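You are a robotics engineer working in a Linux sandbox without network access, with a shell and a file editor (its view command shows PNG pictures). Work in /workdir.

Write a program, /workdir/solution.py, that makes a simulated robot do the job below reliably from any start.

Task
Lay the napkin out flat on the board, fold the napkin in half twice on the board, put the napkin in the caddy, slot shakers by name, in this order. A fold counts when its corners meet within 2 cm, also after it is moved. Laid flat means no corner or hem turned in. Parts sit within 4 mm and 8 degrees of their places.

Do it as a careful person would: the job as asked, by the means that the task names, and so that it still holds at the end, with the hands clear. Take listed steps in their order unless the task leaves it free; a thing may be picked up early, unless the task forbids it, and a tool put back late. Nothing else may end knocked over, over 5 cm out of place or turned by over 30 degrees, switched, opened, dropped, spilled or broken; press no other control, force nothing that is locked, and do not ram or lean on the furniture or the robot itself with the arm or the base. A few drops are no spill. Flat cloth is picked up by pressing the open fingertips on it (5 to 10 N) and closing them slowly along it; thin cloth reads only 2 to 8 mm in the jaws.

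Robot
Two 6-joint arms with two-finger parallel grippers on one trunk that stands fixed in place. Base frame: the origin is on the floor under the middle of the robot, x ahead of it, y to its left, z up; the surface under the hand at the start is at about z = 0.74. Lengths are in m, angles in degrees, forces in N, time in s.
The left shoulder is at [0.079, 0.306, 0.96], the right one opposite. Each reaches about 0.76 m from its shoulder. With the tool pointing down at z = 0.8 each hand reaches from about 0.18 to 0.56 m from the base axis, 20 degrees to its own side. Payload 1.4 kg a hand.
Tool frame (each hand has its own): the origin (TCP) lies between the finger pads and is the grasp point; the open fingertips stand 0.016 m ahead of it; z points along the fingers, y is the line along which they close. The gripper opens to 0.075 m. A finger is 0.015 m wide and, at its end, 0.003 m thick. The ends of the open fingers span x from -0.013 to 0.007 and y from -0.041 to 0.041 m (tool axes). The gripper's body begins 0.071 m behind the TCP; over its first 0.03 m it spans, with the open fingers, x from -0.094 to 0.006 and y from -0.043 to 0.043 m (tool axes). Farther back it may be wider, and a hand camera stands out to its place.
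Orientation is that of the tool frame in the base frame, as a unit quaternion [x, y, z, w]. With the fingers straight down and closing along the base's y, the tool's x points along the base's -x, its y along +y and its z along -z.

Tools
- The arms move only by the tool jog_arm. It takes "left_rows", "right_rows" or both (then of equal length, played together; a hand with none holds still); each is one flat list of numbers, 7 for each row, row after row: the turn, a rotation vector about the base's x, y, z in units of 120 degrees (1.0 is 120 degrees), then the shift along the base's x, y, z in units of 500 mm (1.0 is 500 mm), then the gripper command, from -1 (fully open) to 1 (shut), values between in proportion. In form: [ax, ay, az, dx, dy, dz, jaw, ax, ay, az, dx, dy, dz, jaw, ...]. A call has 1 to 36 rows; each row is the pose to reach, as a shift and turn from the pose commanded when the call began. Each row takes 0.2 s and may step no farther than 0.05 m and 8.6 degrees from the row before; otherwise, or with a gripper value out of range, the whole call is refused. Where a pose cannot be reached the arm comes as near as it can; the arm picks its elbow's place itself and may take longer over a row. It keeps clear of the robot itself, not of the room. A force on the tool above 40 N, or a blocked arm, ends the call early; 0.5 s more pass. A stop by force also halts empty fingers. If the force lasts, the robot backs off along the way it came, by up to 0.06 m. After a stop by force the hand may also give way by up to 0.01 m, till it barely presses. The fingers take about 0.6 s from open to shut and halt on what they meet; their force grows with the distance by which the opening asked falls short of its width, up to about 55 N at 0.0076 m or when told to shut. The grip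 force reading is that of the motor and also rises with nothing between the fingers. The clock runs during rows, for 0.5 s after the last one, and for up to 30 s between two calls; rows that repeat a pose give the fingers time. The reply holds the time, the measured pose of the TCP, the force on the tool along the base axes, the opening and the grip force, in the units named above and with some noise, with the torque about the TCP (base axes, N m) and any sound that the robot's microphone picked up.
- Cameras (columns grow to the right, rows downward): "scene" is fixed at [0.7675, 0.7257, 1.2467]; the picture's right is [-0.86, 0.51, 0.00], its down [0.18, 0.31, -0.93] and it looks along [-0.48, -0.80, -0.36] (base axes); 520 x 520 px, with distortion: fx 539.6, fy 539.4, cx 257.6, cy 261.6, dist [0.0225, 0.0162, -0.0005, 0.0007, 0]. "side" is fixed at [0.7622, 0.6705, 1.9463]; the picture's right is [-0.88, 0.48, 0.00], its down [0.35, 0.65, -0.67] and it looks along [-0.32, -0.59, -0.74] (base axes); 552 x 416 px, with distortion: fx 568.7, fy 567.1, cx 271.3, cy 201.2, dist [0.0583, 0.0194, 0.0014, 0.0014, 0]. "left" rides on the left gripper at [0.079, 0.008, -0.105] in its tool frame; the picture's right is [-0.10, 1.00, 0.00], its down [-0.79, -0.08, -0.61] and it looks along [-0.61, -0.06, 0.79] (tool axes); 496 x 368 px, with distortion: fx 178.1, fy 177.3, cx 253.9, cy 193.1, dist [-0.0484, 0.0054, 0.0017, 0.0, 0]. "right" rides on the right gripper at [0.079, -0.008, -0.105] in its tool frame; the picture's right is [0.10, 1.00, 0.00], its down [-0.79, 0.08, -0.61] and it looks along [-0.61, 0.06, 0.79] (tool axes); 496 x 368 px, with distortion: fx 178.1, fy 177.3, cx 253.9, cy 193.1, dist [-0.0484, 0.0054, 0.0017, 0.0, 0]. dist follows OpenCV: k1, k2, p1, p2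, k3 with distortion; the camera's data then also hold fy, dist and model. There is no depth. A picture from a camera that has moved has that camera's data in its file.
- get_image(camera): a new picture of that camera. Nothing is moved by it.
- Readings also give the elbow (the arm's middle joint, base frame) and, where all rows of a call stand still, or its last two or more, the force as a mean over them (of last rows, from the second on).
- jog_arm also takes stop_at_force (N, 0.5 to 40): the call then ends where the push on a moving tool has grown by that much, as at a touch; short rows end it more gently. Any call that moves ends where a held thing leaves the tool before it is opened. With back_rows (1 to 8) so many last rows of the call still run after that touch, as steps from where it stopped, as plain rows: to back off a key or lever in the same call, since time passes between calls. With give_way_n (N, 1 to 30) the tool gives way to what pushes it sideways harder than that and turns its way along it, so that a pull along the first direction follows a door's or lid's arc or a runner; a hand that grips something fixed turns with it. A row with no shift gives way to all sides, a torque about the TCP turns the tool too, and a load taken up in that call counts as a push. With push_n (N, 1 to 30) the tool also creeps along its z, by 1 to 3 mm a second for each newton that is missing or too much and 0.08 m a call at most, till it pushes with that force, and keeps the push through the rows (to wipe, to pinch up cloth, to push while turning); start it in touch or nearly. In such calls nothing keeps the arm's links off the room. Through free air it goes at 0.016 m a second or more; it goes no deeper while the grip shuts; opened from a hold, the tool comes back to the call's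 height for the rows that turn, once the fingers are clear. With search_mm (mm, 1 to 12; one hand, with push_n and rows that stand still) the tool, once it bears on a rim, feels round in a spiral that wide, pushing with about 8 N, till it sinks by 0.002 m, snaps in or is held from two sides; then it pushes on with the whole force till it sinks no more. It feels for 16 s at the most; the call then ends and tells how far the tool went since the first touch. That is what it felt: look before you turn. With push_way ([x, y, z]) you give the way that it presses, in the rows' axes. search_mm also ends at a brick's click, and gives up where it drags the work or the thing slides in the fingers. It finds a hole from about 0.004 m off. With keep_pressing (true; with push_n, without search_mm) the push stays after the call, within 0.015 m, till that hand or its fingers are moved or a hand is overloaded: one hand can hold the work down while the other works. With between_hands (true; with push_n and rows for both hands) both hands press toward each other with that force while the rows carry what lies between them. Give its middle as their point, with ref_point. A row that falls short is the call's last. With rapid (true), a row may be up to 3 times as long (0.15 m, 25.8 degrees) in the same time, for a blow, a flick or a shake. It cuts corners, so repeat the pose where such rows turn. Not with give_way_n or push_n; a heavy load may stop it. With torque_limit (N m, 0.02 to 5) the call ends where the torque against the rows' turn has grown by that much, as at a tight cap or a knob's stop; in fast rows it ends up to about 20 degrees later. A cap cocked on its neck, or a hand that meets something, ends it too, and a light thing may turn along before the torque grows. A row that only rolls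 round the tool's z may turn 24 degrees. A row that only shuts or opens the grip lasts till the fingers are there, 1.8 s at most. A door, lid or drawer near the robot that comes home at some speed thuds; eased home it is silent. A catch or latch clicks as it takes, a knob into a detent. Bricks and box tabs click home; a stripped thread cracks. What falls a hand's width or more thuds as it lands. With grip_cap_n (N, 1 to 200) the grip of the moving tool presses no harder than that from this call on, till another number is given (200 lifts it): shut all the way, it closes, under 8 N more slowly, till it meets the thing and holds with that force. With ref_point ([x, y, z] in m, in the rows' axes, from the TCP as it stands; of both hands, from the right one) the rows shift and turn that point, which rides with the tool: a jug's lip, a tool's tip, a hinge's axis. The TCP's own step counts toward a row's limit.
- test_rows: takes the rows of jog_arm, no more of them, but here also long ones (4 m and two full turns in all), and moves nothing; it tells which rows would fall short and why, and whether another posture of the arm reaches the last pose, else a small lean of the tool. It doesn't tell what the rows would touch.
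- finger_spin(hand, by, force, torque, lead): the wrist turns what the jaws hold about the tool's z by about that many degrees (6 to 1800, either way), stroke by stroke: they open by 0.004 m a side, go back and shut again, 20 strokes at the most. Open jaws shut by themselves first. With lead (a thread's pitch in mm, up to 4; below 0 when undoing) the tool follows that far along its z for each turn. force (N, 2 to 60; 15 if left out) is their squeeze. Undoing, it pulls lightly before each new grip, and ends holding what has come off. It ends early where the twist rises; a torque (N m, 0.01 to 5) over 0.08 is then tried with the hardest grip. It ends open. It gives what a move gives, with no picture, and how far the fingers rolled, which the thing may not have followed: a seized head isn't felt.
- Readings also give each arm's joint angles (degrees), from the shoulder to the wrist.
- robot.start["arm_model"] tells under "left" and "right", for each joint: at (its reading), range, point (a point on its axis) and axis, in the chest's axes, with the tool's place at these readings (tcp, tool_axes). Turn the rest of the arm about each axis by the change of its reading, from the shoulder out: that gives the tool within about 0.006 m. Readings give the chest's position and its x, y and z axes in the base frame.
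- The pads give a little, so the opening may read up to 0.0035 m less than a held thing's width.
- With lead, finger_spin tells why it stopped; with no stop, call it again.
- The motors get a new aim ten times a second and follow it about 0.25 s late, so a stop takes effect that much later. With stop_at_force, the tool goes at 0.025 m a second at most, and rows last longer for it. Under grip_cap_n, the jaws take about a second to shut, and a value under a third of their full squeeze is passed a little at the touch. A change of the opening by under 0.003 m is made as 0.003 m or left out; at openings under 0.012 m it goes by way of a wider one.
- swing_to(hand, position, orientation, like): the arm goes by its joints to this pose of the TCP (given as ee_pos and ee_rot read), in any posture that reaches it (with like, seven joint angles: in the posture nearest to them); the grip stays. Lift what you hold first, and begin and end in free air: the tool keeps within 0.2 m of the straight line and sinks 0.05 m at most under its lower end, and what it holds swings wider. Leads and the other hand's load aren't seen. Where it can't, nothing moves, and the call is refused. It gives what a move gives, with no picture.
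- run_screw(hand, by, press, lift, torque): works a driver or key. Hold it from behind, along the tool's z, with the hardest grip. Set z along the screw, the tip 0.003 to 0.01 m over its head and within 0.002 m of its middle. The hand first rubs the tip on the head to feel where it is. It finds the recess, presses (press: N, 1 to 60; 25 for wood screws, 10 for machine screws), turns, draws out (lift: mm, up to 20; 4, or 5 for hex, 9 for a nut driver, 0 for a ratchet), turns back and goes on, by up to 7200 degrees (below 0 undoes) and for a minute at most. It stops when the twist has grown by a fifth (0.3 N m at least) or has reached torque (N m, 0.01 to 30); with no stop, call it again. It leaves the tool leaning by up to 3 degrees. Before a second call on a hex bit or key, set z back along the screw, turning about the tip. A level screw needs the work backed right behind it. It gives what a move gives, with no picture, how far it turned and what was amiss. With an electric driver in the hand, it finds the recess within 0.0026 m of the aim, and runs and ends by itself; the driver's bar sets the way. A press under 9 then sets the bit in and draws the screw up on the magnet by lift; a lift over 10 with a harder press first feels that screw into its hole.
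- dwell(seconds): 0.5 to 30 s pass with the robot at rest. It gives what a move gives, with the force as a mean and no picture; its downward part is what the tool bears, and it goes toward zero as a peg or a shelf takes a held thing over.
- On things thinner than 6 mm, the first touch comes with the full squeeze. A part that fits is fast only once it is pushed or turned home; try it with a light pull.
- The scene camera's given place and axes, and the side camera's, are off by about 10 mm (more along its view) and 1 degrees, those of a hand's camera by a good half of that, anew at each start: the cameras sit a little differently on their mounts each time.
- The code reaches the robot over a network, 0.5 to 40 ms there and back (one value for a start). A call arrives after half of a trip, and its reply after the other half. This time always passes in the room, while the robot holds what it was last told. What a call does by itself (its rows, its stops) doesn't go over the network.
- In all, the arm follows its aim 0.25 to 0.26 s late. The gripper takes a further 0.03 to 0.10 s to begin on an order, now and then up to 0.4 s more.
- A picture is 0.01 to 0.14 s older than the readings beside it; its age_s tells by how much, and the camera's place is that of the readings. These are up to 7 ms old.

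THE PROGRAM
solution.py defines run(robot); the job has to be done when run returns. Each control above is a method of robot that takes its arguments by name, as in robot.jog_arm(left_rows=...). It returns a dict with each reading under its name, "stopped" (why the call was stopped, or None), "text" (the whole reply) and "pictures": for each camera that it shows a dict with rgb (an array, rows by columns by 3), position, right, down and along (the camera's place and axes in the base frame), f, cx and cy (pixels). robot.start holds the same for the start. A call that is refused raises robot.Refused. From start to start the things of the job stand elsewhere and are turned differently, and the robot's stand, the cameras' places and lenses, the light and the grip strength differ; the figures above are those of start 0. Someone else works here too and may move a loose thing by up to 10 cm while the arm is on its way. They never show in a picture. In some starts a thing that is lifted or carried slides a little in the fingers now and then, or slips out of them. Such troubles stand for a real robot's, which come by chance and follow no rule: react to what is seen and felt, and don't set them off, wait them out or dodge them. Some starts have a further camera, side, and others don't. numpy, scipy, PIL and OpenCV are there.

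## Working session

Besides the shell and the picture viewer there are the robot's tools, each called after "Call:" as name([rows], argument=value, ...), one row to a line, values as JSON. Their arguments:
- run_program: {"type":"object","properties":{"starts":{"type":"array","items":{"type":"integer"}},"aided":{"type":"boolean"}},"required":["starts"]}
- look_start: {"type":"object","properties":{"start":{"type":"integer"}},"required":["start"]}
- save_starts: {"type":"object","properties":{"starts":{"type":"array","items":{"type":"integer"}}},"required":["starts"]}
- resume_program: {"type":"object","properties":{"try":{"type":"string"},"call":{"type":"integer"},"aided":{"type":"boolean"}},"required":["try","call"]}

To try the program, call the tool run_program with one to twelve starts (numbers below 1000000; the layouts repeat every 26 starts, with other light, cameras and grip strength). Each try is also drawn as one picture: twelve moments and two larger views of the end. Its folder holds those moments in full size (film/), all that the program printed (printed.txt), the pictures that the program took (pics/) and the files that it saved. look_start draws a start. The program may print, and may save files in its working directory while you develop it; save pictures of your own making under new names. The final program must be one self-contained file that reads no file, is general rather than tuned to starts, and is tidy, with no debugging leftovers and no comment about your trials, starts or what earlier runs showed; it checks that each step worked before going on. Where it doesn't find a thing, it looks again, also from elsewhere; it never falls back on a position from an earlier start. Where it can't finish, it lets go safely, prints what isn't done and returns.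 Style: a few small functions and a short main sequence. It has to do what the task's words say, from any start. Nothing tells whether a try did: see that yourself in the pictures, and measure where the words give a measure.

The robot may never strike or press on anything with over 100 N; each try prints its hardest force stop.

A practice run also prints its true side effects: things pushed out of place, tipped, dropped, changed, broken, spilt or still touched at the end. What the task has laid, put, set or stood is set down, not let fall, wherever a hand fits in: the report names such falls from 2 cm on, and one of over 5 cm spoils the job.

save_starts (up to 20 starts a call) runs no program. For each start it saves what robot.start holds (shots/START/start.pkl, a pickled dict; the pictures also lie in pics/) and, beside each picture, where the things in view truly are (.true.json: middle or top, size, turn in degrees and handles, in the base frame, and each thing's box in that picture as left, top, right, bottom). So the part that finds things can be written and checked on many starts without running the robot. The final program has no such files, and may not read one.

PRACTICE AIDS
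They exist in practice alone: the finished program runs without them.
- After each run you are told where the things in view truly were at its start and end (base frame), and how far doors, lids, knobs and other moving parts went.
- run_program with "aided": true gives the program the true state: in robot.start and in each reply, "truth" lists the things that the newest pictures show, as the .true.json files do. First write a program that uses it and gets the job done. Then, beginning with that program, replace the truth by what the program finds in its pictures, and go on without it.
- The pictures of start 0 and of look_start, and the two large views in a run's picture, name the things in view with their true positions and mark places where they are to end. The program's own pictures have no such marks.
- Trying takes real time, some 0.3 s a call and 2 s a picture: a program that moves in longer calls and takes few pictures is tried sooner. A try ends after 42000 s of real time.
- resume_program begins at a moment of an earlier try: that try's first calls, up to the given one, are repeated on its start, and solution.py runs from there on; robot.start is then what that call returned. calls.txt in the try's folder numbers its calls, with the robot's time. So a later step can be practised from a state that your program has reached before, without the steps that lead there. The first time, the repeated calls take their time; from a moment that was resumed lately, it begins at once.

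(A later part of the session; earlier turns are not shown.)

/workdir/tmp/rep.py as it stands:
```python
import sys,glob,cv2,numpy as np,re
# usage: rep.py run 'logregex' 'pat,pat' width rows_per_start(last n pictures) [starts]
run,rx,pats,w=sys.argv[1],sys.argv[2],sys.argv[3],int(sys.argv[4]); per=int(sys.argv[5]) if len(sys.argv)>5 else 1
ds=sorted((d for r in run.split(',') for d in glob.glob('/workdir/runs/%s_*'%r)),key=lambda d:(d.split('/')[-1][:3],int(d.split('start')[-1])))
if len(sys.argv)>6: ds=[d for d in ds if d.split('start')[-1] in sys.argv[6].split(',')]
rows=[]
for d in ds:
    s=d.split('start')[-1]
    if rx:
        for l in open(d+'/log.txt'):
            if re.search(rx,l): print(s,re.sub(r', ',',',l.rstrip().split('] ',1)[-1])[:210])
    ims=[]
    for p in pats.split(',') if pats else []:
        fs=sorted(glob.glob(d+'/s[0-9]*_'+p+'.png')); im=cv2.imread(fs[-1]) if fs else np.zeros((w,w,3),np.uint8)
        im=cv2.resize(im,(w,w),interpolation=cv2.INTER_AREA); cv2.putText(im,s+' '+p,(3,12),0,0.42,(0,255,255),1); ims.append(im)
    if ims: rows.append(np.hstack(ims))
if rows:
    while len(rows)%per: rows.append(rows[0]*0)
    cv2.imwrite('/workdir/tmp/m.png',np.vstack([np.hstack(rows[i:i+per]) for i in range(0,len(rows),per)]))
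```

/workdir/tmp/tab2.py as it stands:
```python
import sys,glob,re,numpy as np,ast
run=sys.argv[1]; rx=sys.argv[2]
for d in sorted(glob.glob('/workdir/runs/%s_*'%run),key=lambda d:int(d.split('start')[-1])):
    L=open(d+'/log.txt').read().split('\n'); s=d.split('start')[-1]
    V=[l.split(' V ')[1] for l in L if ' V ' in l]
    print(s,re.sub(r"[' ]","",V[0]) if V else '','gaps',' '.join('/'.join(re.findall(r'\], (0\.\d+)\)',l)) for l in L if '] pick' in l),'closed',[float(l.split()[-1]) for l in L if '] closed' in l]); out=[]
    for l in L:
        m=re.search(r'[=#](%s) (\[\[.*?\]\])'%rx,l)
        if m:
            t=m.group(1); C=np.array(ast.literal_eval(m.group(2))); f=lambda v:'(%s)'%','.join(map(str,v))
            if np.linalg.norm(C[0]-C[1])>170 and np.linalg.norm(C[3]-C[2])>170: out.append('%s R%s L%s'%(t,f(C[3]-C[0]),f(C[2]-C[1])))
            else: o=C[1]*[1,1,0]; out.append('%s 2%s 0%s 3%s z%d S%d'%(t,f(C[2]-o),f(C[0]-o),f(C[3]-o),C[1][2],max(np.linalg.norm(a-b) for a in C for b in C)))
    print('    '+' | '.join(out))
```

View /workdir/tmp/m.png

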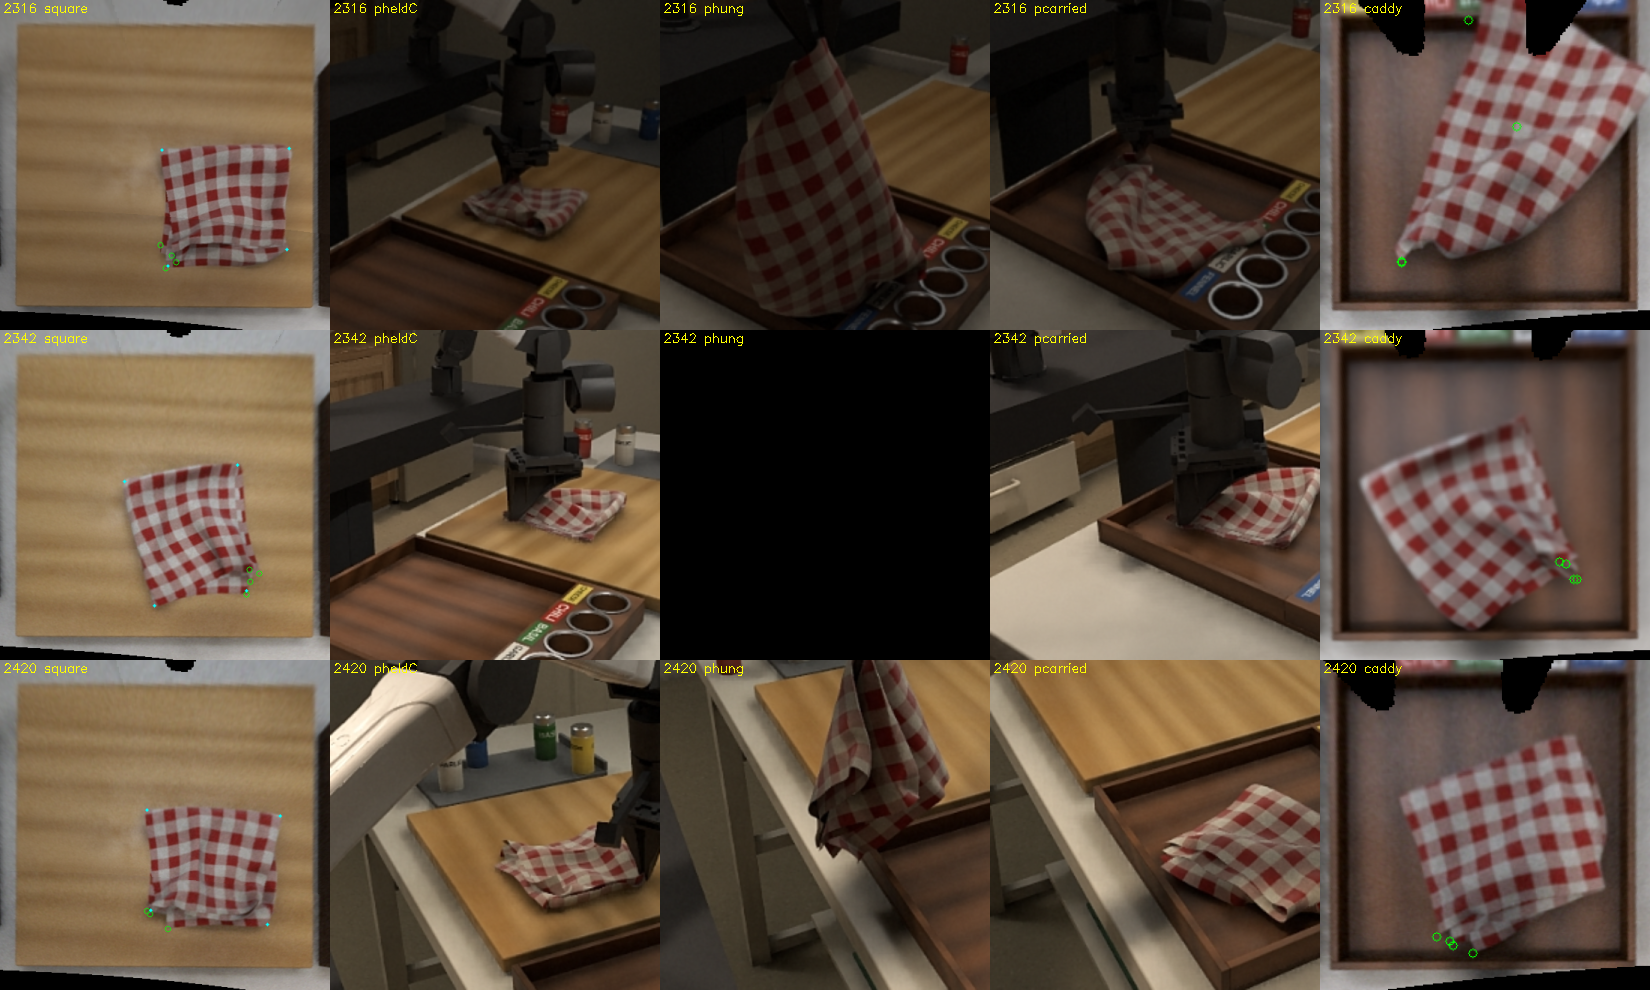

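```bash
cd /workdir; python3 tmp/tab2.py 106 'strip|square' | cut -c1-200; python3 tmp/tab2.py 105 'strip|square' | cut -c1-200; cat exp/p13.py | head -80; python3 tmp/rep.py 106 '' 'square' 280 6
```

```text
1931 {end:(35,35,-60),E:(hem,0.026,0.018)} gaps 0.0017/0.002 0.0017 0.0027 closed []
    strip R(-4,10,0) L(-4,-8,2) | square 2(-163,-115,26) 0(-143,-86,1) 3(-146,-76,1) z5 S200
1960 {end:(0,55,-55),z:0.025} gaps  closed []
    
1962 {end:(-45,40,-80),z:0.028} gaps 0.0016/0.0018 0.0016 0.0023 closed []
    strip R(2,2,1) L(-9,-13,0) | square 2(-220,-106,19) 0(-206,-76,1) 3(-205,-72,2) z21 S244
1963 {} gaps 0.0018/0.0014 0.0022 0.0022 closed []
    strip R(3,4,2) L(-9,-18,6) | square 2(-15,-3,21) 0(-18,-4,1) 3(-20,1,2) z4 S22
2082 {E:(hem,0.026,0.018)} gaps 0.0019/0.0019 0.003 0.0385 closed []
    strip R(8,2,13) L(-9,-8,0) | square R(18,-1,19) L(-11,-20,0)
2108 {end:(35,35,-60)} gaps 0.0017/0.0021 0.0021 0.0021 closed []
    strip R(2,5,1) L(2,-7,1) | square 2(-10,-10,1) 0(-9,29,26) 3(-19,67,15) z1 S78
2134 {end:(-45,40,-80)} gaps 0.0016/0.0022 0.0023 0.0023 closed []
    strip R(-4,7,5) L(-2,-11,0) | square 2(-18,-24,1) 0(-7,-2,26) 3(-4,10,33) z1 S48
2160 {end:(0,55,-55),E:(hem,0.026,0.018)} gaps 0.0017/0.0021 0.0027 0.0384 closed []
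    strip R(-7,3,3) L(-1,-6,2) | square R(4,-1,-3) L(-18,-37,1)
2186 {z:0.032} gaps 0.0017/0.0022 0.0022 0.0022 closed []
    strip R(-2,2,7) L(-1,-11,0) | square 2(-2,-11,1) 0(33,-19,13) 3(29,-10,25) z1 S39
2212 {end:(35,35,-60),z:0.032} gaps 0.0016/0.0016 0.002 0.0023 closed []
    strip R(4,8,1) L(-2,-9,0) | square 2(-4,-11,1) 0(-9,74,32) 3(-14,84,16) z1 S96
2238 {end:(-90,25,-45),E:(pleat,0.016,0.052)} gaps 0.0017/0.0017 0.0017 0.0519 closed []
    strip R(2,1,10) L(-15,-14,0) | square R(115,148,177) L(-14,-30,18)
2264 {end:(0,25,-30),E:(hem,0.022,0.015)} gaps 0.0017/0.002 0.002 0.034 closed []
    strip R(-7,-1,10) L(-4,-11,0) | square R(-2,0,7) L(-14,-27,0)
1900 {} gaps 0.0017/0.002 0.0026 0.0 closed []
    strip R(4,3,1) L(-8,-12,4) | square R(5,-5,3) L(-10,-15,3)
1905 {p:{right_pinch:(push,0.025),right:(-0.014,0.0,0),left:(-0.002,0.0,0)},drag:0.06} gaps 0.0016/0.0016 0.0027 0.0 closed []
    strip R(0,14,1) L(6,-15,4) | square R(-2,16,0) L(3,2,-7)
1908 {drag:0.08,p:{right_pinch:(push,0.025),right:(-0.014,0.0,0),left:(-0.002,0.0,0)}} gaps  closed []
    
1911 {drag:0.12} gaps 0.0016/0.0016 0.0022 0.0 closed []
    strip R(7,9,1) L(-5,-8,0) | square R(5,10,1) L(-9,4,1)
1926 {p:{right_pinch:(push,0.025),right:(-0.014,0.0,0),left:(-0.002,0.0,0)}} gaps 0.002/0.002 0.0021 0.0017 closed []
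    strip R(3,18,1) L(-2,0,4) | square 2(-15,-4,1) 0(-6,-4,4) 3(-3,-3,7) z1 S15
1934 {drag:0.08,E:(hem,0.03,0.015)} gaps 0.0015/0.0022 0.0019 0.0422 closed []
    strip R(5,8,1) L(-3,-6,0) | square R(-6,20,0) L(9,4,9)
1937 {p:{right_pinch:(push,0.025),right:(-0.014,0.0,0),left:(-0.002,0.0,0)},drag:0.12,yaw:0} gaps 0.0/0.0019 0.0019/0.0019 0.0021 0.0517 closed []
    strip R(2,18,1) L(10,6,0) | square R(0,21,0) L(8,12,14)
1952 {yaw:0,drag:0.1} gaps 0.0017/0.0019 0.0025 0.0 closed []
    strip R(3,4,1) L(-8,-10,5) | square R(2,7,4) L(-9,-11,5)
1978 {p:{right_pinch:(push,0.025),right:(-0.014,0.0,0),left:(-0.002,0.0,0)},drag:0.1,eyaw:90} gaps  closed []
    
2004 {drag:0.1,A:(pleat,0.018,0.056)} gaps 0.0017/0.002 0.0027 0.0479 closed []
    strip R(-3,0,10) L(-4,-13,0) | square R(4,1,17) L(-6,-15,0)
2030 {p:{right_pinch:(push,0.025),right:(-0.014,0.0,0),left:(-0.002,0.0,0)},drag:0.1,yaw:-45,E:(pleat,0.022,0.06)} gaps 0.0016/0.002 0.0025 0.0 closed []
    strip R(1,14,6) L(-3,-12,23) | square R(-2,7,12) L(-20,-10,13)
2056 {drag:0.1,eyaw:0} gaps  closed []
    
VERTEX = TIP + [0.014, 0, -0.003]
def fold_again(rig, strip, V):
    """s = 1: the right end goes onto the left one."""
    s = page_side(rig)
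    near_hand = "left" if s > 0 else "right"; far_hand = other(near_hand)
    C = strip.corners
    A0, E0, A1, E1 = (C[2], C[3], C[1], C[0]) if s > 0 else (C[1], C[0], C[2], C[3])
    along = unit(A1 - A0 + E1 - E0); ahead = s * np.cross(along, UP)
    pa = pleat(A0, unit(along + ahead), 45 * s, *V.get("A", (0.012, 0.045)))
    kind = V.get("E", ("push", 0.032))
    if kind[0] == "pleat": pe = pleat(E0, unit(along - ahead), -45 * s, *kind[1:])
    elif kind[0] == "push": pe = hem_pinch(E0, unit(ahead - along), kind[1], 45 * s, 0.002)
    else:
        q = strip.outline[np.linalg.norm(strip.outline - (E0 + kind[2] * unit(A0 - E0)), axis=1).argmin()]
        pe = hem_pinch(q, -along, kind[1], 0, 0.002)
    pinches = {near_hand: pa, far_hand: pe}
    held = lambda p: at_height(p.middle + p.drift * p.bite, BOARD_Z)
    def lean(point, heading, angle, toward):
        return leaned(tool_pose(point, heading), np.cross(direction(s * toward), UP) * np.radians(angle))
    if not pick_up(rig, {near_hand: pa}, 0.01): return let_go(rig, {near_hand: pa})
    probe("heldA")
    a, e = held(pa), held(pe)
    rig.go({near_hand: lean(a + 0.01 * UP, pa.heading, 30, -25)}, 0.1)
    if not pick_up(rig, {far_hand: pe}, 0.012): return let_go(rig, pinches)
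    probe("heldE"); snap2("heldE", far_hand)
    yaw, beta, toward = V.get("end", (0, 40, -60))
    def turned(t):
        return lean(np.zeros(3), pa.heading + s * yaw * t, 30 + (beta - 30) * t, -25 + (toward + 25) * t), tool_pose(np.zeros(3), pe.heading + s * t * {"pleat": 90, "push": -45, "hem": 0}[kind[0]])
    def move(steps, speed=0.1):
        return rig.go({hand: [shifted(turned(t)[k], P[k] + z * UP) for P, z, t in steps] for k, hand in enumerate((near_hand, far_hand))}, speed)
    drag = 0.14
    start = np.array([a, e]); fold = start + (((A1 - drag * along - start) @ along - NAPKIN_SIDE / 2))[:, None] * along
    h = V.get("h", 0.15); log("flip", s, "drag", round(drag, 2))
    mix = lambda P, Q, u: P + u * (Q - P)
    move([(mix(start, fold, 0.15), 0.07, 0), (mix(start, fold, 0.5), 0.12, 0.2), (fold, h, 0.5), (fold + 0.02 * along, h - 0.003, 0.6)]); probe("top2")
    seen = napkin_on_board(rig, [rig.look(hand) for hand in HANDS])
    A1, E1 = seen.farthest(unit(along - ahead)), seen.farthest(unit(along + ahead)); log("lower", ((np.array([A1, E1]) - board_top(rig)[:3, 3])[:, :2] * 1000).round().tolist())
    vertex = turned(1)[0][:3, :3] @ (VERTEX - TIP) * [1, 1, 0]
    end = np.array([A1 + 0.003 * (ahead - along) - vertex, E1 - 0.018 * ahead - 0.008 * along])
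    zr = V.get("z", 0.013)
    move([(mix(fold, end, u), z, t) for u, z, t in ((0.45, h - 0.022, 0.85), (0.72, 0.095, 1), (0.92, 0.05, 1), (0.98, 0.035, 1))], 0.08); probe("low")
    rig.go({far_hand: shifted(turned(1)[1], end[1] + 0.014 * UP)}, 0.05); probe("downE"); snap2("downE", far_hand)
    rig.grip({far_hand: 0.04}, rows=4); rig.busy.discard(far_hand)
    rig.travel({}); rig.look(near_hand); probe("freeE")
    T = rig.eased(near_hand, shifted(turned(1)[0], end[0] + zr * UP))
    rig.go({near_hand: T}, 0.05); rig.settle({near_hand: T}); probe("downA"); snap2("downA", near_hand); log("lean", round(np.degrees(np.arccos(-T[2, 2]))), "vertex", (apply(np.linalg.inv(rig.tool(near_hand)), truth("napkin", "own_corners")[[0, 3] if s > 0 else [1, 2]]) * 1000).round().tolist())
    rig.grip({near_hand: 0.025}, rows=3); probe("opened")
    rig.go({near_hand: shifted(T, -0.05 * T[:3, 2])}, 0.08); rig.busy.clear()
HEM = ("hem", 0.026, 0.018)
VARIANTS = {2082: dict(E=HEM), 2108: dict(end=(35, 35, -60)), 2134: dict(end=(-45, 40, -80)), 2160: dict(end=(0, 55, -55), E=HEM), 2186: dict(z=0.032), 2212: dict(end=(35, 35, -60), z=0.032), 2238: dict(end=(-90, 25, -45), E=("pleat", 0.016, 0.052)),
            2264: dict(end=(0, 25, -30), E=("hem", 0.022, 0.015)), 1963: dict(), 1931: dict(end=(35, 35, -60), E=HEM), 1962: dict(end=(-45, 40, -80), z=0.028), 1960: dict(end=(0, 55, -55), z=0.025)}
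def experiment(robot):
    V = VARIANTS[START]; PAR.update(V.get("p", {})); log("V", V); CAP[0] = 220
    rig = Rig(robot); survey(rig); RIG[:] = [rig]
    n = lay_flat(rig); log("FLAT"); CAP[0] = 350
    while not fold_by_corners(rig, push_away(rig, n)): n = lay_flat(rig)
    TAG[0] = "strip"; n = see_napkin(rig); result(rig, "strip"); log("wished", ((strip_place(rig) - board_top(rig)[:3, 3]) * 1000).round())
    TAG[0] = "fold2"; fold_again(rig, n, V); TAG[0] = "square"; n = see_napkin(rig); result(rig, "square")
```

View /workdir/tmp/m.png

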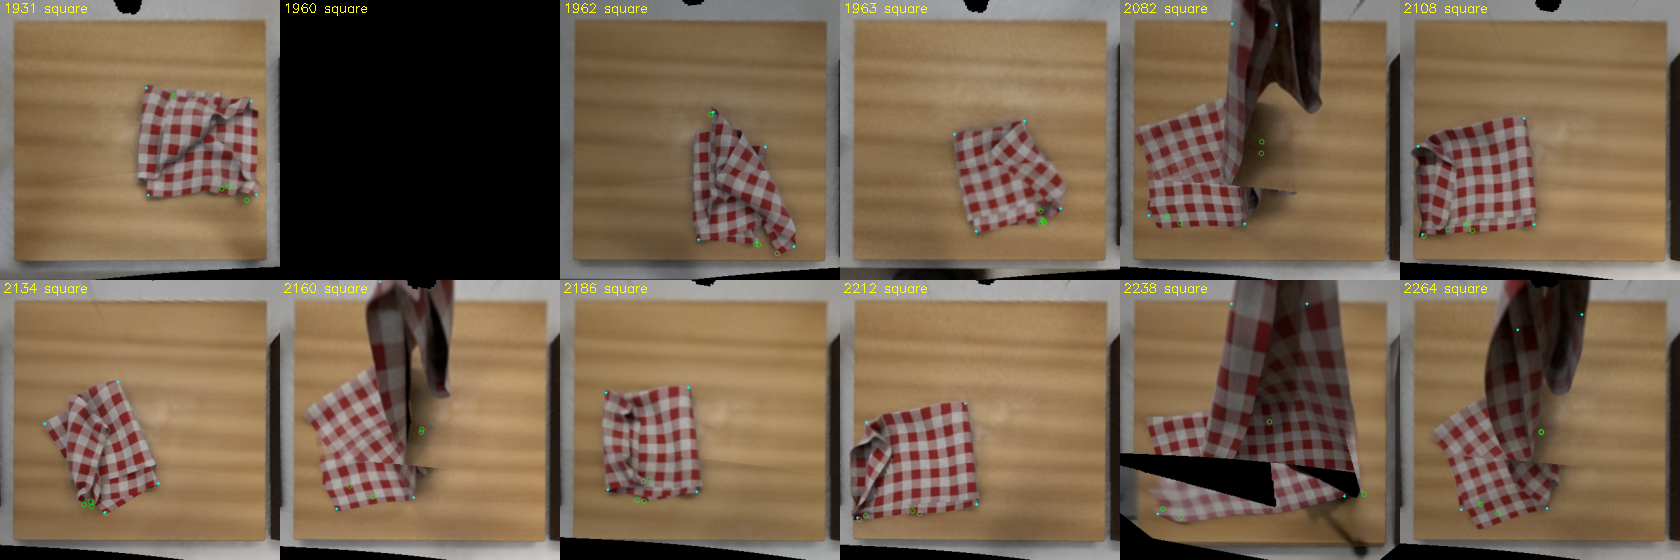

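```bash
cd /workdir; cat exp/p12.py | head -60; grep -vE "checkpoint" runs/105_start1926/log.txt | sed -n '/=strip/,$p' | cut -c1-220; ls runs/105_start1926/*.png | tail -12; python3 tmp/rep.py 105 '' 'strip,pheldE,ptop2,plaid2,pplaced2,square' 280 1 1926
```

```text
def fold_again(rig, strip, V):
    """s = 1: the right end goes onto the left one."""
    s = V.get("s") or (1 if board_top(rig)[1, 3] >= 0 else -1)
    near_hand = "right" if s > 0 else "left"; far_hand = other(near_hand)
    C = strip.corners
    A0, E0, A1, E1 = (C[2], C[3], C[1], C[0]) if s > 0 else (C[1], C[0], C[2], C[3])
    along = unit(A1 - A0 + E1 - E0); ahead = s * np.cross(along, UP); width = (E0 - A0 + E1 - A1) @ ahead / 2
    kind = V.get("A", ("pleat", 0.012, 0.045))
    if kind[0] == "pleat":
        pa = pleat(A0, unit(along + ahead), 45 * s, *kind[1:])
    else:
        pa = hem_pinch(A0, -unit(along + ahead), kind[1], -45 * s, 0.002)
    kind = V.get("E", ("pleat", 0.016, 0.052))
    if kind[0] == "pleat":
        pe = pleat(E0, unit(along - ahead), -45 * s, *kind[1:])
    else:
        pe = hem_pinch(E0 - kind[2] * ahead, -along, kind[1], 0, 0.002)
    pinches = {near_hand: pa, far_hand: pe}
    held = lambda p: at_height(p.middle + p.drift * p.bite, BOARD_Z)
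    def lean(point, heading, angle):
        return leaned(tool_pose(point, heading), np.cross(direction(rig.bearing(near_hand, point) / 2), UP) * np.radians(angle))
    if not pick_up(rig, {near_hand: pa}): return let_go(rig, {near_hand: pa})
    probe("heldA"); snap2("heldA", near_hand)
    rig.go({near_hand: lean(held(pa) + 0.02 * UP, pa.heading + V.get("yaw", -90) * s * 0.2, 33)}, 0.1)
    if not pick_up(rig, {far_hand: pe}): return let_go(rig, pinches)
    probe("heldE"); snap2("heldE", far_hand)
    a, e = held(pa), held(pe); ia, ie = a - A0, e - E0
    mirror = lambda v: v - 2 * (v @ along) * along
    drag = V.get("drag", 0.04) * along
    def poses(u, z, t, ends):
        """u: how far along from the start to the end; t: how far the wrists have turned."""
        pa_, pe_ = (p + u * (q - p) + z * UP for p, q in zip((a, e), ends))
        ha = pa.heading + V.get("yaw", -90) * s * (0.2 + 0.8 * t); he = pe.heading + t * (V.get("eyaw", 45) * s if kind[0] == "pleat" else 0)
        return lean(pa_, ha, 33 + 7 * np.sin(np.pi * t)), tool_pose(pe_, he)
    def move(steps, ends, speed=0.1):
        P = [poses(*step, ends) for step in steps]
        return rig.go({near_hand: [p[0] for p in P], far_hand: [p[1] for p in P]}, speed)
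    ends = (A1 + mirror(ia) - drag, E1 + mirror(ie) - drag)
    span = np.linalg.norm(ends[0] - a); L = (np.linalg.norm(A1 + mirror(ia) - a)) / 2      # half the length between the held points' places
    top = 1 - L / span
    h = V.get("h", 0.97) * L + 0.012
    log("flip", "span", round(span, 3), "L", round(L, 3), "top", round(top, 2), "width", round(width, 3))
    move([(0.15 * top, 0.07, 0.25), (0.5 * top, 0.125, 0.55), (top, h, 0.9), (top + (1 - top) * 0.15, h - 0.004, 1)], ends); probe("top2")
    def lower_corners(hands):
        seen = napkin_on_board(rig, [rig.look(hand) for hand in hands])
        return seen.farthest(unit(along - ahead)), seen.farthest(unit(along + ahead))
    A1, E1 = lower_corners(HANDS); log("lower", ((np.array([A1, E1]) - board_top(rig)[:3, 3])[:, :2] * 1000).round().tolist())
    ends = (A1 + mirror(ia), E1 + mirror(ie))
    top = 1 - L / np.linalg.norm(ends[0] - a)
    move([(top + (1 - top) * u, z, 1) for u, z in ((0.45, h - 0.028), (0.72, 0.09), (0.9, 0.05), (0.97, 0.025))], ends, 0.08)
    T = rig.eased(far_hand, poses(1, 0.014, 1, ends)[1]); rig.go({far_hand: T}, 0.05); probe("downE")
    turned = lambda p, T: Pinch(-p.bite / 2 * T[:3, 1], p.bite / 2 * T[:3, 1], 0)
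    let_go(rig, {far_hand: turned(pe, T)})
    rig.travel({}); probe("freeE")
    ha = pa.heading + V.get("yaw", -90) * s
    rig.go({near_hand: tool_pose(ends[0] - 0.012 * along + 0.035 * UP, ha)}, 0.08)
    A2 = lower_corners([near_hand])[0]; log("lower again", ((A2 - A1)[:2] * 1000).round())
    T = rig.eased(near_hand, tool_pose((A2 if np.linalg.norm(A2 - A1) < 0.01 else A1) + mirror(ia) + 0.012 * UP, ha))
    rig.go({near_hand: T}, 0.05); rig.settle({near_hand: T}); probe("downA"); snap2("downA", near_hand); log("lean", round(np.degrees(np.arccos(-T[2, 2]))))
    let_go(rig, {near_hand: turned(pa, T)})
[96 137s] =strip [[-148, -164, 1], [-138, 154, 1], [-140, 154, 5], [-145, -146, 2]] pairs [[-3, -18, -1], [2, 0, -4]] spread 318 open 0.52 top 13
[104 160s] pick True [('r', 't0', [-2, 4], 0.0021)]
[105 160s] #heldA [[-151, -159, 8], [-141, 146, 1], [-151, 142, 4], [-153, -160, 7]] tips [[-239, 429, 212], [-138, -151, 4]] [0.0, 0.0021]
[113 179s] pick True [('l', 't24', [1, -11], 0.0017)]
[114 179s] #heldE [[-150, -165, 13], [-135, 120, 1], [-145, 117, 4], [-150, -165, 10]] tips [[-10, -162, 12], [-132, -159, 19]] [0.0017, 0.0021]
[115 179s] flip span 0.258 L 0.149 top 0.42 width 0.147
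[117 183s] #top2 [[-145, -9, 156], [-137, 112, 1], [-148, 108, 4], [-143, -9, 156]] tips [[-19, -8, 129], [-131, -23, 156]] [0.0017, 0.002]
[119 183s] @fold2 z[156   1   4 156] open 0.23 err [145   4 183 238] A0.49 [146 299 236 217] b[ 0  9  5 10]
[119 183s] lower [[-138.0, 109.0], [8.0, 115.0]]
[122 188s] #downE [[-139, 109, 29], [-137, 112, 1], [-150, 108, 1], [-137, 109, 29]] tips [[-4, 104, 16], [-127, 96, 28]] [0.0017, 0.0021]
[127 195s] #freeE [[-142, 109, 28], [-137, 111, 1], [-150, 107, 1], [-140, 109, 28]] tips [[-242, 433, 206], [-130, 96, 27]] [0.0517, 0.002]
[129 196s] @fold2 z[36  1  1 34] open 0.20 err [182  20 101 162] A0.11 [178 130 185  49] b[40 17 10 16]
[129 196s] lower again [ 6. 22.]
[132 198s] #downA [[-140, 114, 17], [-137, 111, 0], [-151, 107, 1], [-138, 114, 15]] tips [[-242, 434, 206], [-130, 101, 12]] [0.0517, 0.002]
[133 198s] lean 12
[140 209s] @square z[4 1 1 7] open 0.22 err [141  41  92 181] A0.22 [139 141 171 125] b[6 7 7 4]
[141 209s] =square [[-142, 107, 4], [-136, 111, 1], [-151, 107, 1], [-139, 108, 7]] pairs [[9, 0, 3], [3, 3, -6]] spread 15 open 0.22 top 34
runs/105_start1926/s105_pheldA.png
runs/105_start1926/s106_heldA.png
runs/105_start1926/s114_pheldE.png
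runs/105_start1926/s115_heldE.png
runs/105_start1926/s117_ptop2.png
runs/105_start1926/s119_fold2.png
runs/105_start1926/s122_pdownE.png
runs/105_start1926/s127_pfreeE.png
runs/105_start1926/s129_fold2.png
runs/105_start1926/s132_pdownA.png
runs/105_start1926/s133_downA.png
runs/105_start1926/s140_square.png
```

View /workdir/tmp/m.png

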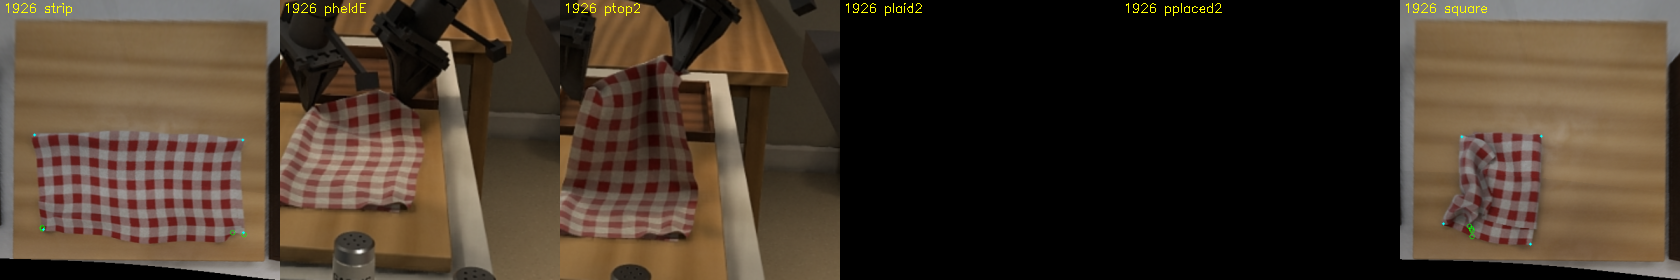

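```bash
cd /workdir; ls -t exp | head -40 | tr '\n' ' '; echo; for f in p5 p6 p7 p8 p9 p10 p11; do echo "--- $f"; grep -E "^def |^VARIANTS" exp/$f.py | cut -c1-150 | tr '\n' ';'; echo; done; for r in 095 096 097 098 099 100 101 102 103 104; do d=$(ls -d runs/${r}_* 2>/dev/null| head -1); echo "$r $(ls -d runs/${r}_* | wc -l) $(grep -m1 -E '\] V ' $d/log.txt | cut -c1-120)"; done; cat exp/p7.py | head -50
```

```text
p15.py wrap.py p14.py p13.py p12.py q2.py p11.py p10.py f1.py p9.py p8.py p7.py p6.py p5.py p4.py h1.py p3.py g5.py g4.py g3.py g2.py g1.py f7.py f6.py f5.py f4.py base.py f3.py f2.py p2.py q1.py p1.py e21.py e20.py e19.py e18.py e17.py e16.py e15.py e14.py 
--- p5
def first_pinch(rig, hand, corner, hem, V):;def fold1(rig, napkin, V):;def fold2(rig, strip, V):;def both(*p): return dict(l=p, r=p);VARIANTS = [dict(l=D27, r=("diag", 0.042, 0), d=0.045),;def experiment(robot):;
--- p6
def first_pinch(rig, hand, corner, hem, V):;def fold1(rig, napkin, V):;def fold2(rig, strip, V):;def pat(rig, point, way, V):;VARIANTS = [dict(r=("diag", 0.018, 0), d=0.035),;def experiment(robot):;
--- p7
def fold_middle(rig, strip, V):;def fold_flip(rig, strip, V):;VARIANTS = [dict(bite=0.06), dict(bite=0.045, l=LR), dict(bite=0.075), dict(f=0.35, l=LR), dict(f=0.65), dict(low=1, l=LR), dict(bite=0.075, f=0.4, sp;def experiment(robot):;
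--- p8
def lay_over(rig, pinches, way, goal, V):;def fold_a(rig, n, V):;def fold_b(rig, n, V):;VARIANTS = [dict(), dict(sign=1), dict(bite=0.035, bite2=0.07), dict(sign=1, bite=0.035, bite2=0.07), dict(inset=0.05, f=0.5), dict(sign=1, inset=0.05;def experiment(robot):;
--- p9
def flip(rig, strip, V):;def experiment(robot):;
--- p10
def close_on(rig, hand, pinch, force, step):;def ridge(rig, hand, pinch, V):;def fold_middle(rig, n, V):;def flip(rig, strip, V):;VARIANTS = [dict(f=0.5), dict(f=0.42), dict(f=0.375), dict(f=0.5, force=10, step=0.003), dict(f=0.42, force=10, step=0.003), dict(f=0.45, twice=0.03),;def experiment(robot):;
--- p11
def close_on(rig, hand, bite, to, force=10, step=0.003):;def ridge(rig, hand, pinch, V):;def fold_middle(rig, n, V):;def experiment(robot):;
095 12 [0 0s] V {'l': ('side', 0.03, 0.015), 'r': ('side', 0.03, 0.015), 'd': 0.055}
096 12 [0 0s] V {'r': ('diag', 0.018, 0), 'd': 0.035}
097 12 [0 0s] V {'bite': 0.06}
098 12 [0 0s] V {'bite': 0.035, 'bite2': 0.07}
099 1 [0 0s] V {'d': 0.038}
100 1 [0 0s] V {'d': 0.03, 'slope': 0}
101 1 [0 0s] V {'d': 0.022, 'slope': 0.004}
102 12 [0 0s] V {'f': 0.5}
103 12 [0 0s] V {'order': 'abcde', 'f': 0.38}
104 6 
def fold_middle(rig, strip, V):
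    C = strip.corners; bite = V.get("bite", 0.06)
    near, far = (C[1] + C[2]) / 2, (C[0] + C[3]) / 2; along = unit(C[1] - C[2]); inward = np.cross(along, UP)
    centre = near + V.get("f", 0.5) * ((far - near) @ inward) * inward
    hand = min(HANDS, key=lambda hand: max(rig.distance(hand, centre + y * along) for y in (0.06, -0.14)))
    pinch = Pinch(centre - bite / 2 * along, centre + bite / 2 * along, 0)
    if pick_up(rig, {hand: pinch}):
        snap2("held", hand); probe("held"); L = NAPKIN_SIDE / 2 - bite / 2
        P = lambda y, z: tool_pose(centre + y * along + z * UP, pinch.heading)
        if V.get("low"):
            rig.go({hand: [P(0, 0.06), P(0, L - 0.01)]}, 0.1); probe("top"); steps = [(-0.04, L - 0.01), (-0.1, L - 0.04), (-0.15, 0.04), (-0.165, 0.02)]
        else:
            rig.go({hand: [P(0, 0.08), P(0.01, L + 0.03), P(0.07, L + 0.035)]}, 0.1); probe("top"); steps = [(0.045, L - 0.005), (-0.025, L - 0.05), (-0.1, 0.025), (-0.13, 0.018)]
        rig.go({hand: [P(y, z) for y, z in steps]}, V.get("speed", 0.1)); probe("down"); snap2("down", hand)
    rig.grip({hand: 0.03}, rows=3); rig.rise([hand], CLEAR_Z, 0.1)
def fold_flip(rig, strip, V):
    C = strip.corners; along = unit(C[1] - C[2]); inward = np.cross(along, UP); hand = "right"; h = V.get("h", 0.012)
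    if "yaw" in V:
        m = C[2] + V["inset"] * unit(along + inward); a = unit(inward - along); pinch = Pinch(m - 0.0225 * a, m + 0.0225 * a, 45); a = m
        offset = V["inset"] * unit(inward - along)
    else:
        start = strip.outline[np.linalg.norm(strip.outline - (C[2] + V["f"] * (C[3] - C[2])), axis=1).argmin()]
        pinch = hem_pinch(start, np.cross(unit(C[3] - C[2]), UP), V["d"], 0, 0.003); a = at_height(pinch.first, BOARD_Z)
        offset = (np.linalg.norm(start - C[2]) - 0.006) * inward - (V["d"] + 0.012) * along
    if pick_up(rig, {hand: pinch}):
        snap2("held", hand); probe("held"); end = C[1]
        def P(t):
            b = end + offset; mid, L = (a + b) / 2, (b - a) / 2
            return tool_pose(mid - L * np.cos(t) + (h + V.get("k", 0.95) * np.linalg.norm(L) * np.sin(t)) * UP, pinch.heading + V.get("yaw", 0) * np.clip(t / np.pi * 2 - 0.5, 0, 1))
        rig.go({hand: [P(t) for t in np.radians([20, 45, 70, 90])]}, 0.1); probe("top")
        rig.go({hand: [P(t) for t in np.radians([105, 120, 140, 165, 180])]}, 0.1); rig.settle({hand: rig.eased(hand, P(np.pi))}, 0.002)
        probe("down"); snap2("down", hand)
    rig.grip({hand: 0.05}, rows=4); rig.rise([hand], CLEAR_Z, 0.1)
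LR = ("ridge", 0.045, 0.012)
VARIANTS = [dict(bite=0.06), dict(bite=0.045, l=LR), dict(bite=0.075), dict(f=0.35, l=LR), dict(f=0.65), dict(low=1, l=LR), dict(bite=0.075, f=0.4, speed=0.2), dict(f=0.2, l=LR),
            dict(flip=1, yaw=90, inset=0.012), dict(flip=1, yaw=-90, inset=0.012, l=LR), dict(flip=1, yaw=0, inset=0.015), dict(flip=1, d=0.036, f=0.35, k=1.0, h=0.02, l=LR)]
def experiment(robot):
    V = VARIANTS[(START // 26 - 1) % len(VARIANTS)]; log("V", V); CAP[0] = 200
    rig = Rig(robot); survey(rig); RIG[:] = [rig]
    n = lay_flat(rig); log("FLAT"); CAP[0] = 300
    n = push_away(rig, n); fold1(rig, n, V); TAG[0] = "strip"; n = see_napkin(rig); result(rig, "strip")
    TAG[0] = "fold2"; (fold_flip if V.get("flip") else fold_middle)(rig, n, V); TAG[0] = "square"; n = see_napkin(rig); result(rig, "square")
```

```bash
cd /workdir; cat exp/p9.py | head -40; python3 tmp/rep.py 097,099,100,101,102,103 '\] V |=square' 'square' 200 8 | cut -c1-170
```

```text
def flip(rig, strip, V):
    TAG[0] = "fold2"; d, h = V.get("d", 0.038), V.get("h", 0.01); C = strip.corners; hand = "right"
    along = unit(C[1] - C[2] + C[0] - C[3]); inward = np.cross(along, UP)
    start = strip.outline[np.linalg.norm(strip.outline - (C[2] + V.get("f", 0.42) * (C[3] - C[2])), axis=1).argmin()]
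    start = start + V.get("skip", 0.007) * along
    pinch = hem_pinch(start - V.get("skip", 0.007) * along, -along, d + V.get("skip", 0.007), 0, V.get("slope", 0.002)); a = at_height(pinch.first, BOARD_Z)
    b = C[1] + ((start - C[2]) @ inward) * inward - (d + V.get("short", 0.006)) * along
    def shot(tag): snap2(tag, hand); probe(tag)
    if pick_up(rig, {hand: pinch}):
        shot("held")
        def P(t):
            mid, L = (a + b) / 2, (b - a) / 2
            return tool_pose(mid - L * np.cos(t) + (h + V.get("k", 0.9) * np.linalg.norm(L) * np.sin(t)) * UP, pinch.heading)
        rig.go({hand: [P(t) for t in np.radians([20, 45, 70, 90, 105, 120, 140])]}, 0.12); shot("top")
        rig.go({hand: [P(t) for t in np.radians([165, 180])]}, 0.1); rig.settle({hand: rig.eased(hand, P(np.pi))}, 0.002)
        shot("down")
        rig.jog({hand: pinch.rows(np.r_[0, np.linspace(0.013, 0.05, 4), 0.05, 0.05])}); shot("open")
        rig.go({hand: shifted(rig.tool(hand), 0.03 * along)}, 0.06); shot("half")
        rig.go({hand: shifted(rig.tool(hand), 0.06 * along)}, 0.06); shot("swept")
    rig.go({hand: rig.viewing_pose(hand, C[1] + 0.07 * inward - 0.04 * along, 0.9, 0)}); snap2("end", hand); result(rig, "square")
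def experiment(robot):
    rig = at_call(robot, "098", 89); V = variant(); log("V", V)
    flip(rig, saved_napkin(rig, "098", 89), V); log("clock", time.strftime("%H:%M:%S"))
652 V {'bite': 0.06}
652 =square [[-185,-88,2],[-150,-105,8],[-138,-118,5],[-58,-110,1]] pairs [[-35,17,-6],[-80,-8,4]] spread 128 open 0.23 top 46
678 V {'bite': 0.045,'l': ('ridge',0.045,0.012)}
678 =square [[-76,-86,1],[-14,73,1],[-124,14,2],[-113,-26,1]] pairs [[37,-60,0],[110,59,-1]] spread 170 open 0.3 top 43
704 V {'bite': 0.075}
704 =square [[-33,-109,1],[-75,67,1],[-135,-3,1],[-113,-79,1]] pairs [[80,-30,0],[60,70,0]] spread 181 open 0.27 top 48
730 V {'f': 0.35,'l': ('ridge',0.045,0.012)}
730 =square [[-115,-6,1],[-77,-20,1],[-120,11,15],[-120,-28,1]] pairs [[5,-17,-14],[43,8,0]] spread 54 open 0.28 top 30
756 V {'f': 0.65}
756 =square [[-108,-18,3],[-81,10,4],[-49,-2,2],[-98,-39,1]] pairs [[-10,21,2],[-32,12,2]] spread 61 open 0.22 top 38
782 V {'low': 1,'l': ('ridge',0.045,0.012)}
782 =square [[-116,-70,1],[-105,-20,1],[-127,-26,9],[-97,-84,1]] pairs [[-19,14,0],[22,6,-8]] spread 64 open 0.26 top 31
808 V {'bite': 0.075,'f': 0.4,'speed': 0.2}
808 =square [[-130,-38,1],[-115,-23,0],[-139,-15,11],[-113,-41,1]] pairs [[9,-23,-10],[-2,18,-1]] spread 38 open 0.28 top 32
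834 V {'f': 0.2,'l': ('ridge',0.045,0.012)}
834 =square [[-161,-146,1],[-137,109,1],[-166,3,9],[-112,-1,4]] pairs [[5,-149,-8],[-25,110,-3]] spread 255 open 0.27 top 44
860 V {'flip': 1,'yaw': 90,'inset': 0.012}
860 =square [[-131,68,12],[-157,83,1],[-178,64,1],[-130,71,20]] pairs [[-1,-3,-8],[21,19,0]] spread 52 open 0.25 top 34
886 V {'flip': 1,'yaw': -90,'inset': 0.012,'l': ('ridge',0.045,0.012)}
886 =square [[-131,129,15],[-119,132,1],[-160,108,1],[-138,123,18]] pairs [[-12,-3,14],[-22,-15,-17]] spread 48 open 0.26 top 35
912 V {'flip': 1,'yaw': 0,'inset': 0.015}
912 =square [[-210,63,6],[-201,85,-1],[-211,68,-9],[-201,65,5]] pairs [[-9,-2,1],[10,17,8]] spread 24 open 0.21 top 35
938 V {'flip': 1,'d': 0.036,'f': 0.35,'k': 1.0,'h': 0.02,'l': ('ridge',0.045,0.012)}
938 =square [[-122,24,7],[-140,99,1],[-183,71,2],[-154,1,2]] pairs [[32,23,5],[43,28,-1]] spread 99 open 0.25 top 37
1042 V {'d': 0.038}
1042 =square [[-104,131,16],[-98,186,1],[-110,189,1],[-97,124,15]] pairs [[-7,7,1],[12,-3,0]] spread 67 open 0.26 top 37
1042 V {'d': 0.03,'slope': 0}
1042 =square [[-100,142,4],[-91,192,0],[-98,198,1],[-81,221,-6]] pairs [[-9,-50,4],[-17,-23,7]] spread 82 open 0.27 top 32
1042 V {'d': 0.022,'slope': 0.004}
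1042 =square [[-139,171,7],[-138,162,0],[-146,167,1],[-140,187,1]] pairs [[1,-16,6],[8,-5,-1]] spread 25 open 0.27 top 35
1276 V {'f': 0.5}
1276 =square [[-61,19,14],[-64,12,0],[-116,-24,1],[-66,-83,0]] pairs [[3,7,14],[-50,59,1]] spread 103 open 0.28 top 24
1302 V {'f': 0.42}
1302 =square [[-127,-4,1],[-123,5,1],[-144,-23,1],[-121,-27,0]] pairs [[-4,-9,0],[-23,4,1]] spread 34 open 0.27 top 32
1328 V {'f': 0.375}
1328 =square [[-142,2,1],[-139,-10,13],[-145,-27,10],[-133,-30,0]] pairs [[-3,12,-12],[-12,3,10]] spread 33 open 0.27 top 21
1354 V {'f': 0.5,'force': 10,'step': 0.003}
1354 =square [[-107,31,2],[-107,31,3],[-138,-14,21],[-129,-27,9]] pairs [[0,0,-1],[-9,13,12]] spread 62 open 0.29 top 27
1380 V {'f': 0.42,'force': 10,'step': 0.003}
1380 =square [[-121,-25,1],[-104,-22,2],[-121,-45,1],[-116,-55,2]] pairs [[-17,-3,-1],[-5,10,-1]] spread 35 open 0.26 top 29
1406 V {'f': 0.45,'twice': 0.03}
1406 =square [[-147,-7,2],[-138,-5,2],[-66,-12,1],[-129,-71,1]] pairs [[-9,-2,0],[63,59,0]] spread 87 open 0.28 top 41
1432 V {'f': 0.45,'force': 5}
1432 =square [[-114,-63,0],[-116,4,1],[-129,-4,7],[-121,5,7]] pairs [[15,-59,-7],[5,-1,-6]] spread 68 open 0.23 top 48
1458 V {'f': 0.45,'twice': 0.02,'speed': 0.06}
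1458 =square [[-131,25,1],[-122,29,1],[-149,-6,1],[-136,6,2]] pairs [[-9,-4,0],[-13,-12,-1]] spread 44 open 0.28 top 30
1484 V {'flip': 1,'f': 0.5,'d': 0.026}
1510 V {'flip': 1,'f': 0.4,'d': 0.026}
1510 =square [[-188,-69,1],[-117,159,1],[-127,144,1],[-77,159,32]] pairs [[-61,-213,0],[-40,0,-31]] spread 254 open 0.37 top 36
1536 V {'flip': 1,'f': 0.5,'d': 0.03,'k': 0.8}
1562 V {'flip': 1,'f': 0.375,'d': 0.023,'k': 0.8}
1562 =square [[-72,-197,1],[-109,119,1],[-107,105,2],[-92,-196,3]] pairs [[20,-1,-2],[-2,14,-1]] spread 317 open 0.48 top 25
1588 V {'order': 'abcde','f': 0.38}
1588 =square [[-121,22,8],[-107,13,21],[-120,11,3],[-127,32,4]] pairs [[6,-10,4],[13,2,18]] spread 32 open 0.27 top 30
1614 V {'order': 'bcdef','f': 0.38,'pre': 0.042,'p': {'first': 'left'}}
1614 =square [[-114,-41,1],[-74,30,3],[-117,17,1],[-129,-65,1]] pairs [[15,24,0],[43,13,2]] spread 109 open 0.32 top 38
1640 V {'order': 'cdefa','f': 0.38,'p': {'inset': 0.026,'bite': 0.056}}
1640 =square [[-113,-43,1],[-92,-16,0],[-103,-4,2],[-102,-96,0]] pairs [[-11,53,1],[11,-12,-2]] spread 92 open 0.27 top 34
1666 V {'order': 'defab','f': 0.38,'pre': 0.042}
1666 =square [[-140,-11,1],[-106,33,1],[-136,29,1],[-93,-45,1]] pairs [[-47,34,0],[30,4,0]] spread 85 open 0.29 top 33
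1692 V {'order': 'efabc','f': 0.38,'p': {'first': 'left'}}
1692 =square [[-162,-5,1],[-185,-27,1],[-121,-21,14],[-145,-12,1]] pairs [[23,22,0],[24,-9,13]] spread 65 open 0.26 top 40
1718 V {'order': 'fabcd','f': 0.38,'pre': 0.042,'p': {'inset': 0.026,'bite': 0.056}}
1718 =square [[-129,-125,1],[-114,168,1],[-108,150,4],[-127,-103,2]] pairs [[-2,-22,-1],[-6,18,-3]] spread 293 open 0.45 top 30
1744 V {'order': 'abcde','f': 0.45}
1744 =square [[-114,-41,1],[-103,-8,1],[-103,32,1],[-120,0,5]] pairs [[-11,-33,0],[17,32,-4]] spread 73 open 0.28 top 26
1770 V {'order': 'bcdef','f': 0.45,'pre': 0.042,'p': {'first': 'left'}}
1770 =square [[-157,-40,1],[-136,13,1],[-150,18,1],[-150,-74,0]] pairs [[-7,34,1],[14,-5,0]] spread 92 open 0.29 top 43
1796 V {'order': 'cdefa','f': 0.45,'p': {'inset': 0.026,'bite': 0.056}}
1822 V {'order': 'defab','f': 0.45,'pre': 0.042}
1822 =square [[-177,-93,1],[-119,181,1],[-128,169,1],[-161,-86,10]] pairs [[-16,-7,-9],[9,12,0]] spread 279 open 0.47 top 31
1848 V {'order': 'efabc','f': 0.45,'p': {'first': 'left'}}
1848 =square [[-146,-19,1],[-132,1,10],[-102,-6,7],[-138,-35,1]] pairs [[-8,16,0],[-30,7,3]] spread 46 open 0.25 top 48
1874 V {'order': 'fabcd','f': 0.45,'pre': 0.042,'p': {'inset': 0.026,'bite': 0.056}}
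1874 =square [[-108,-1,2],[-85,-24,1],[-101,-14,5],[-106,29,24]] pairs [[-2,-30,-22],[16,-10,-4]] spread 61 open 0.27 top 37
```

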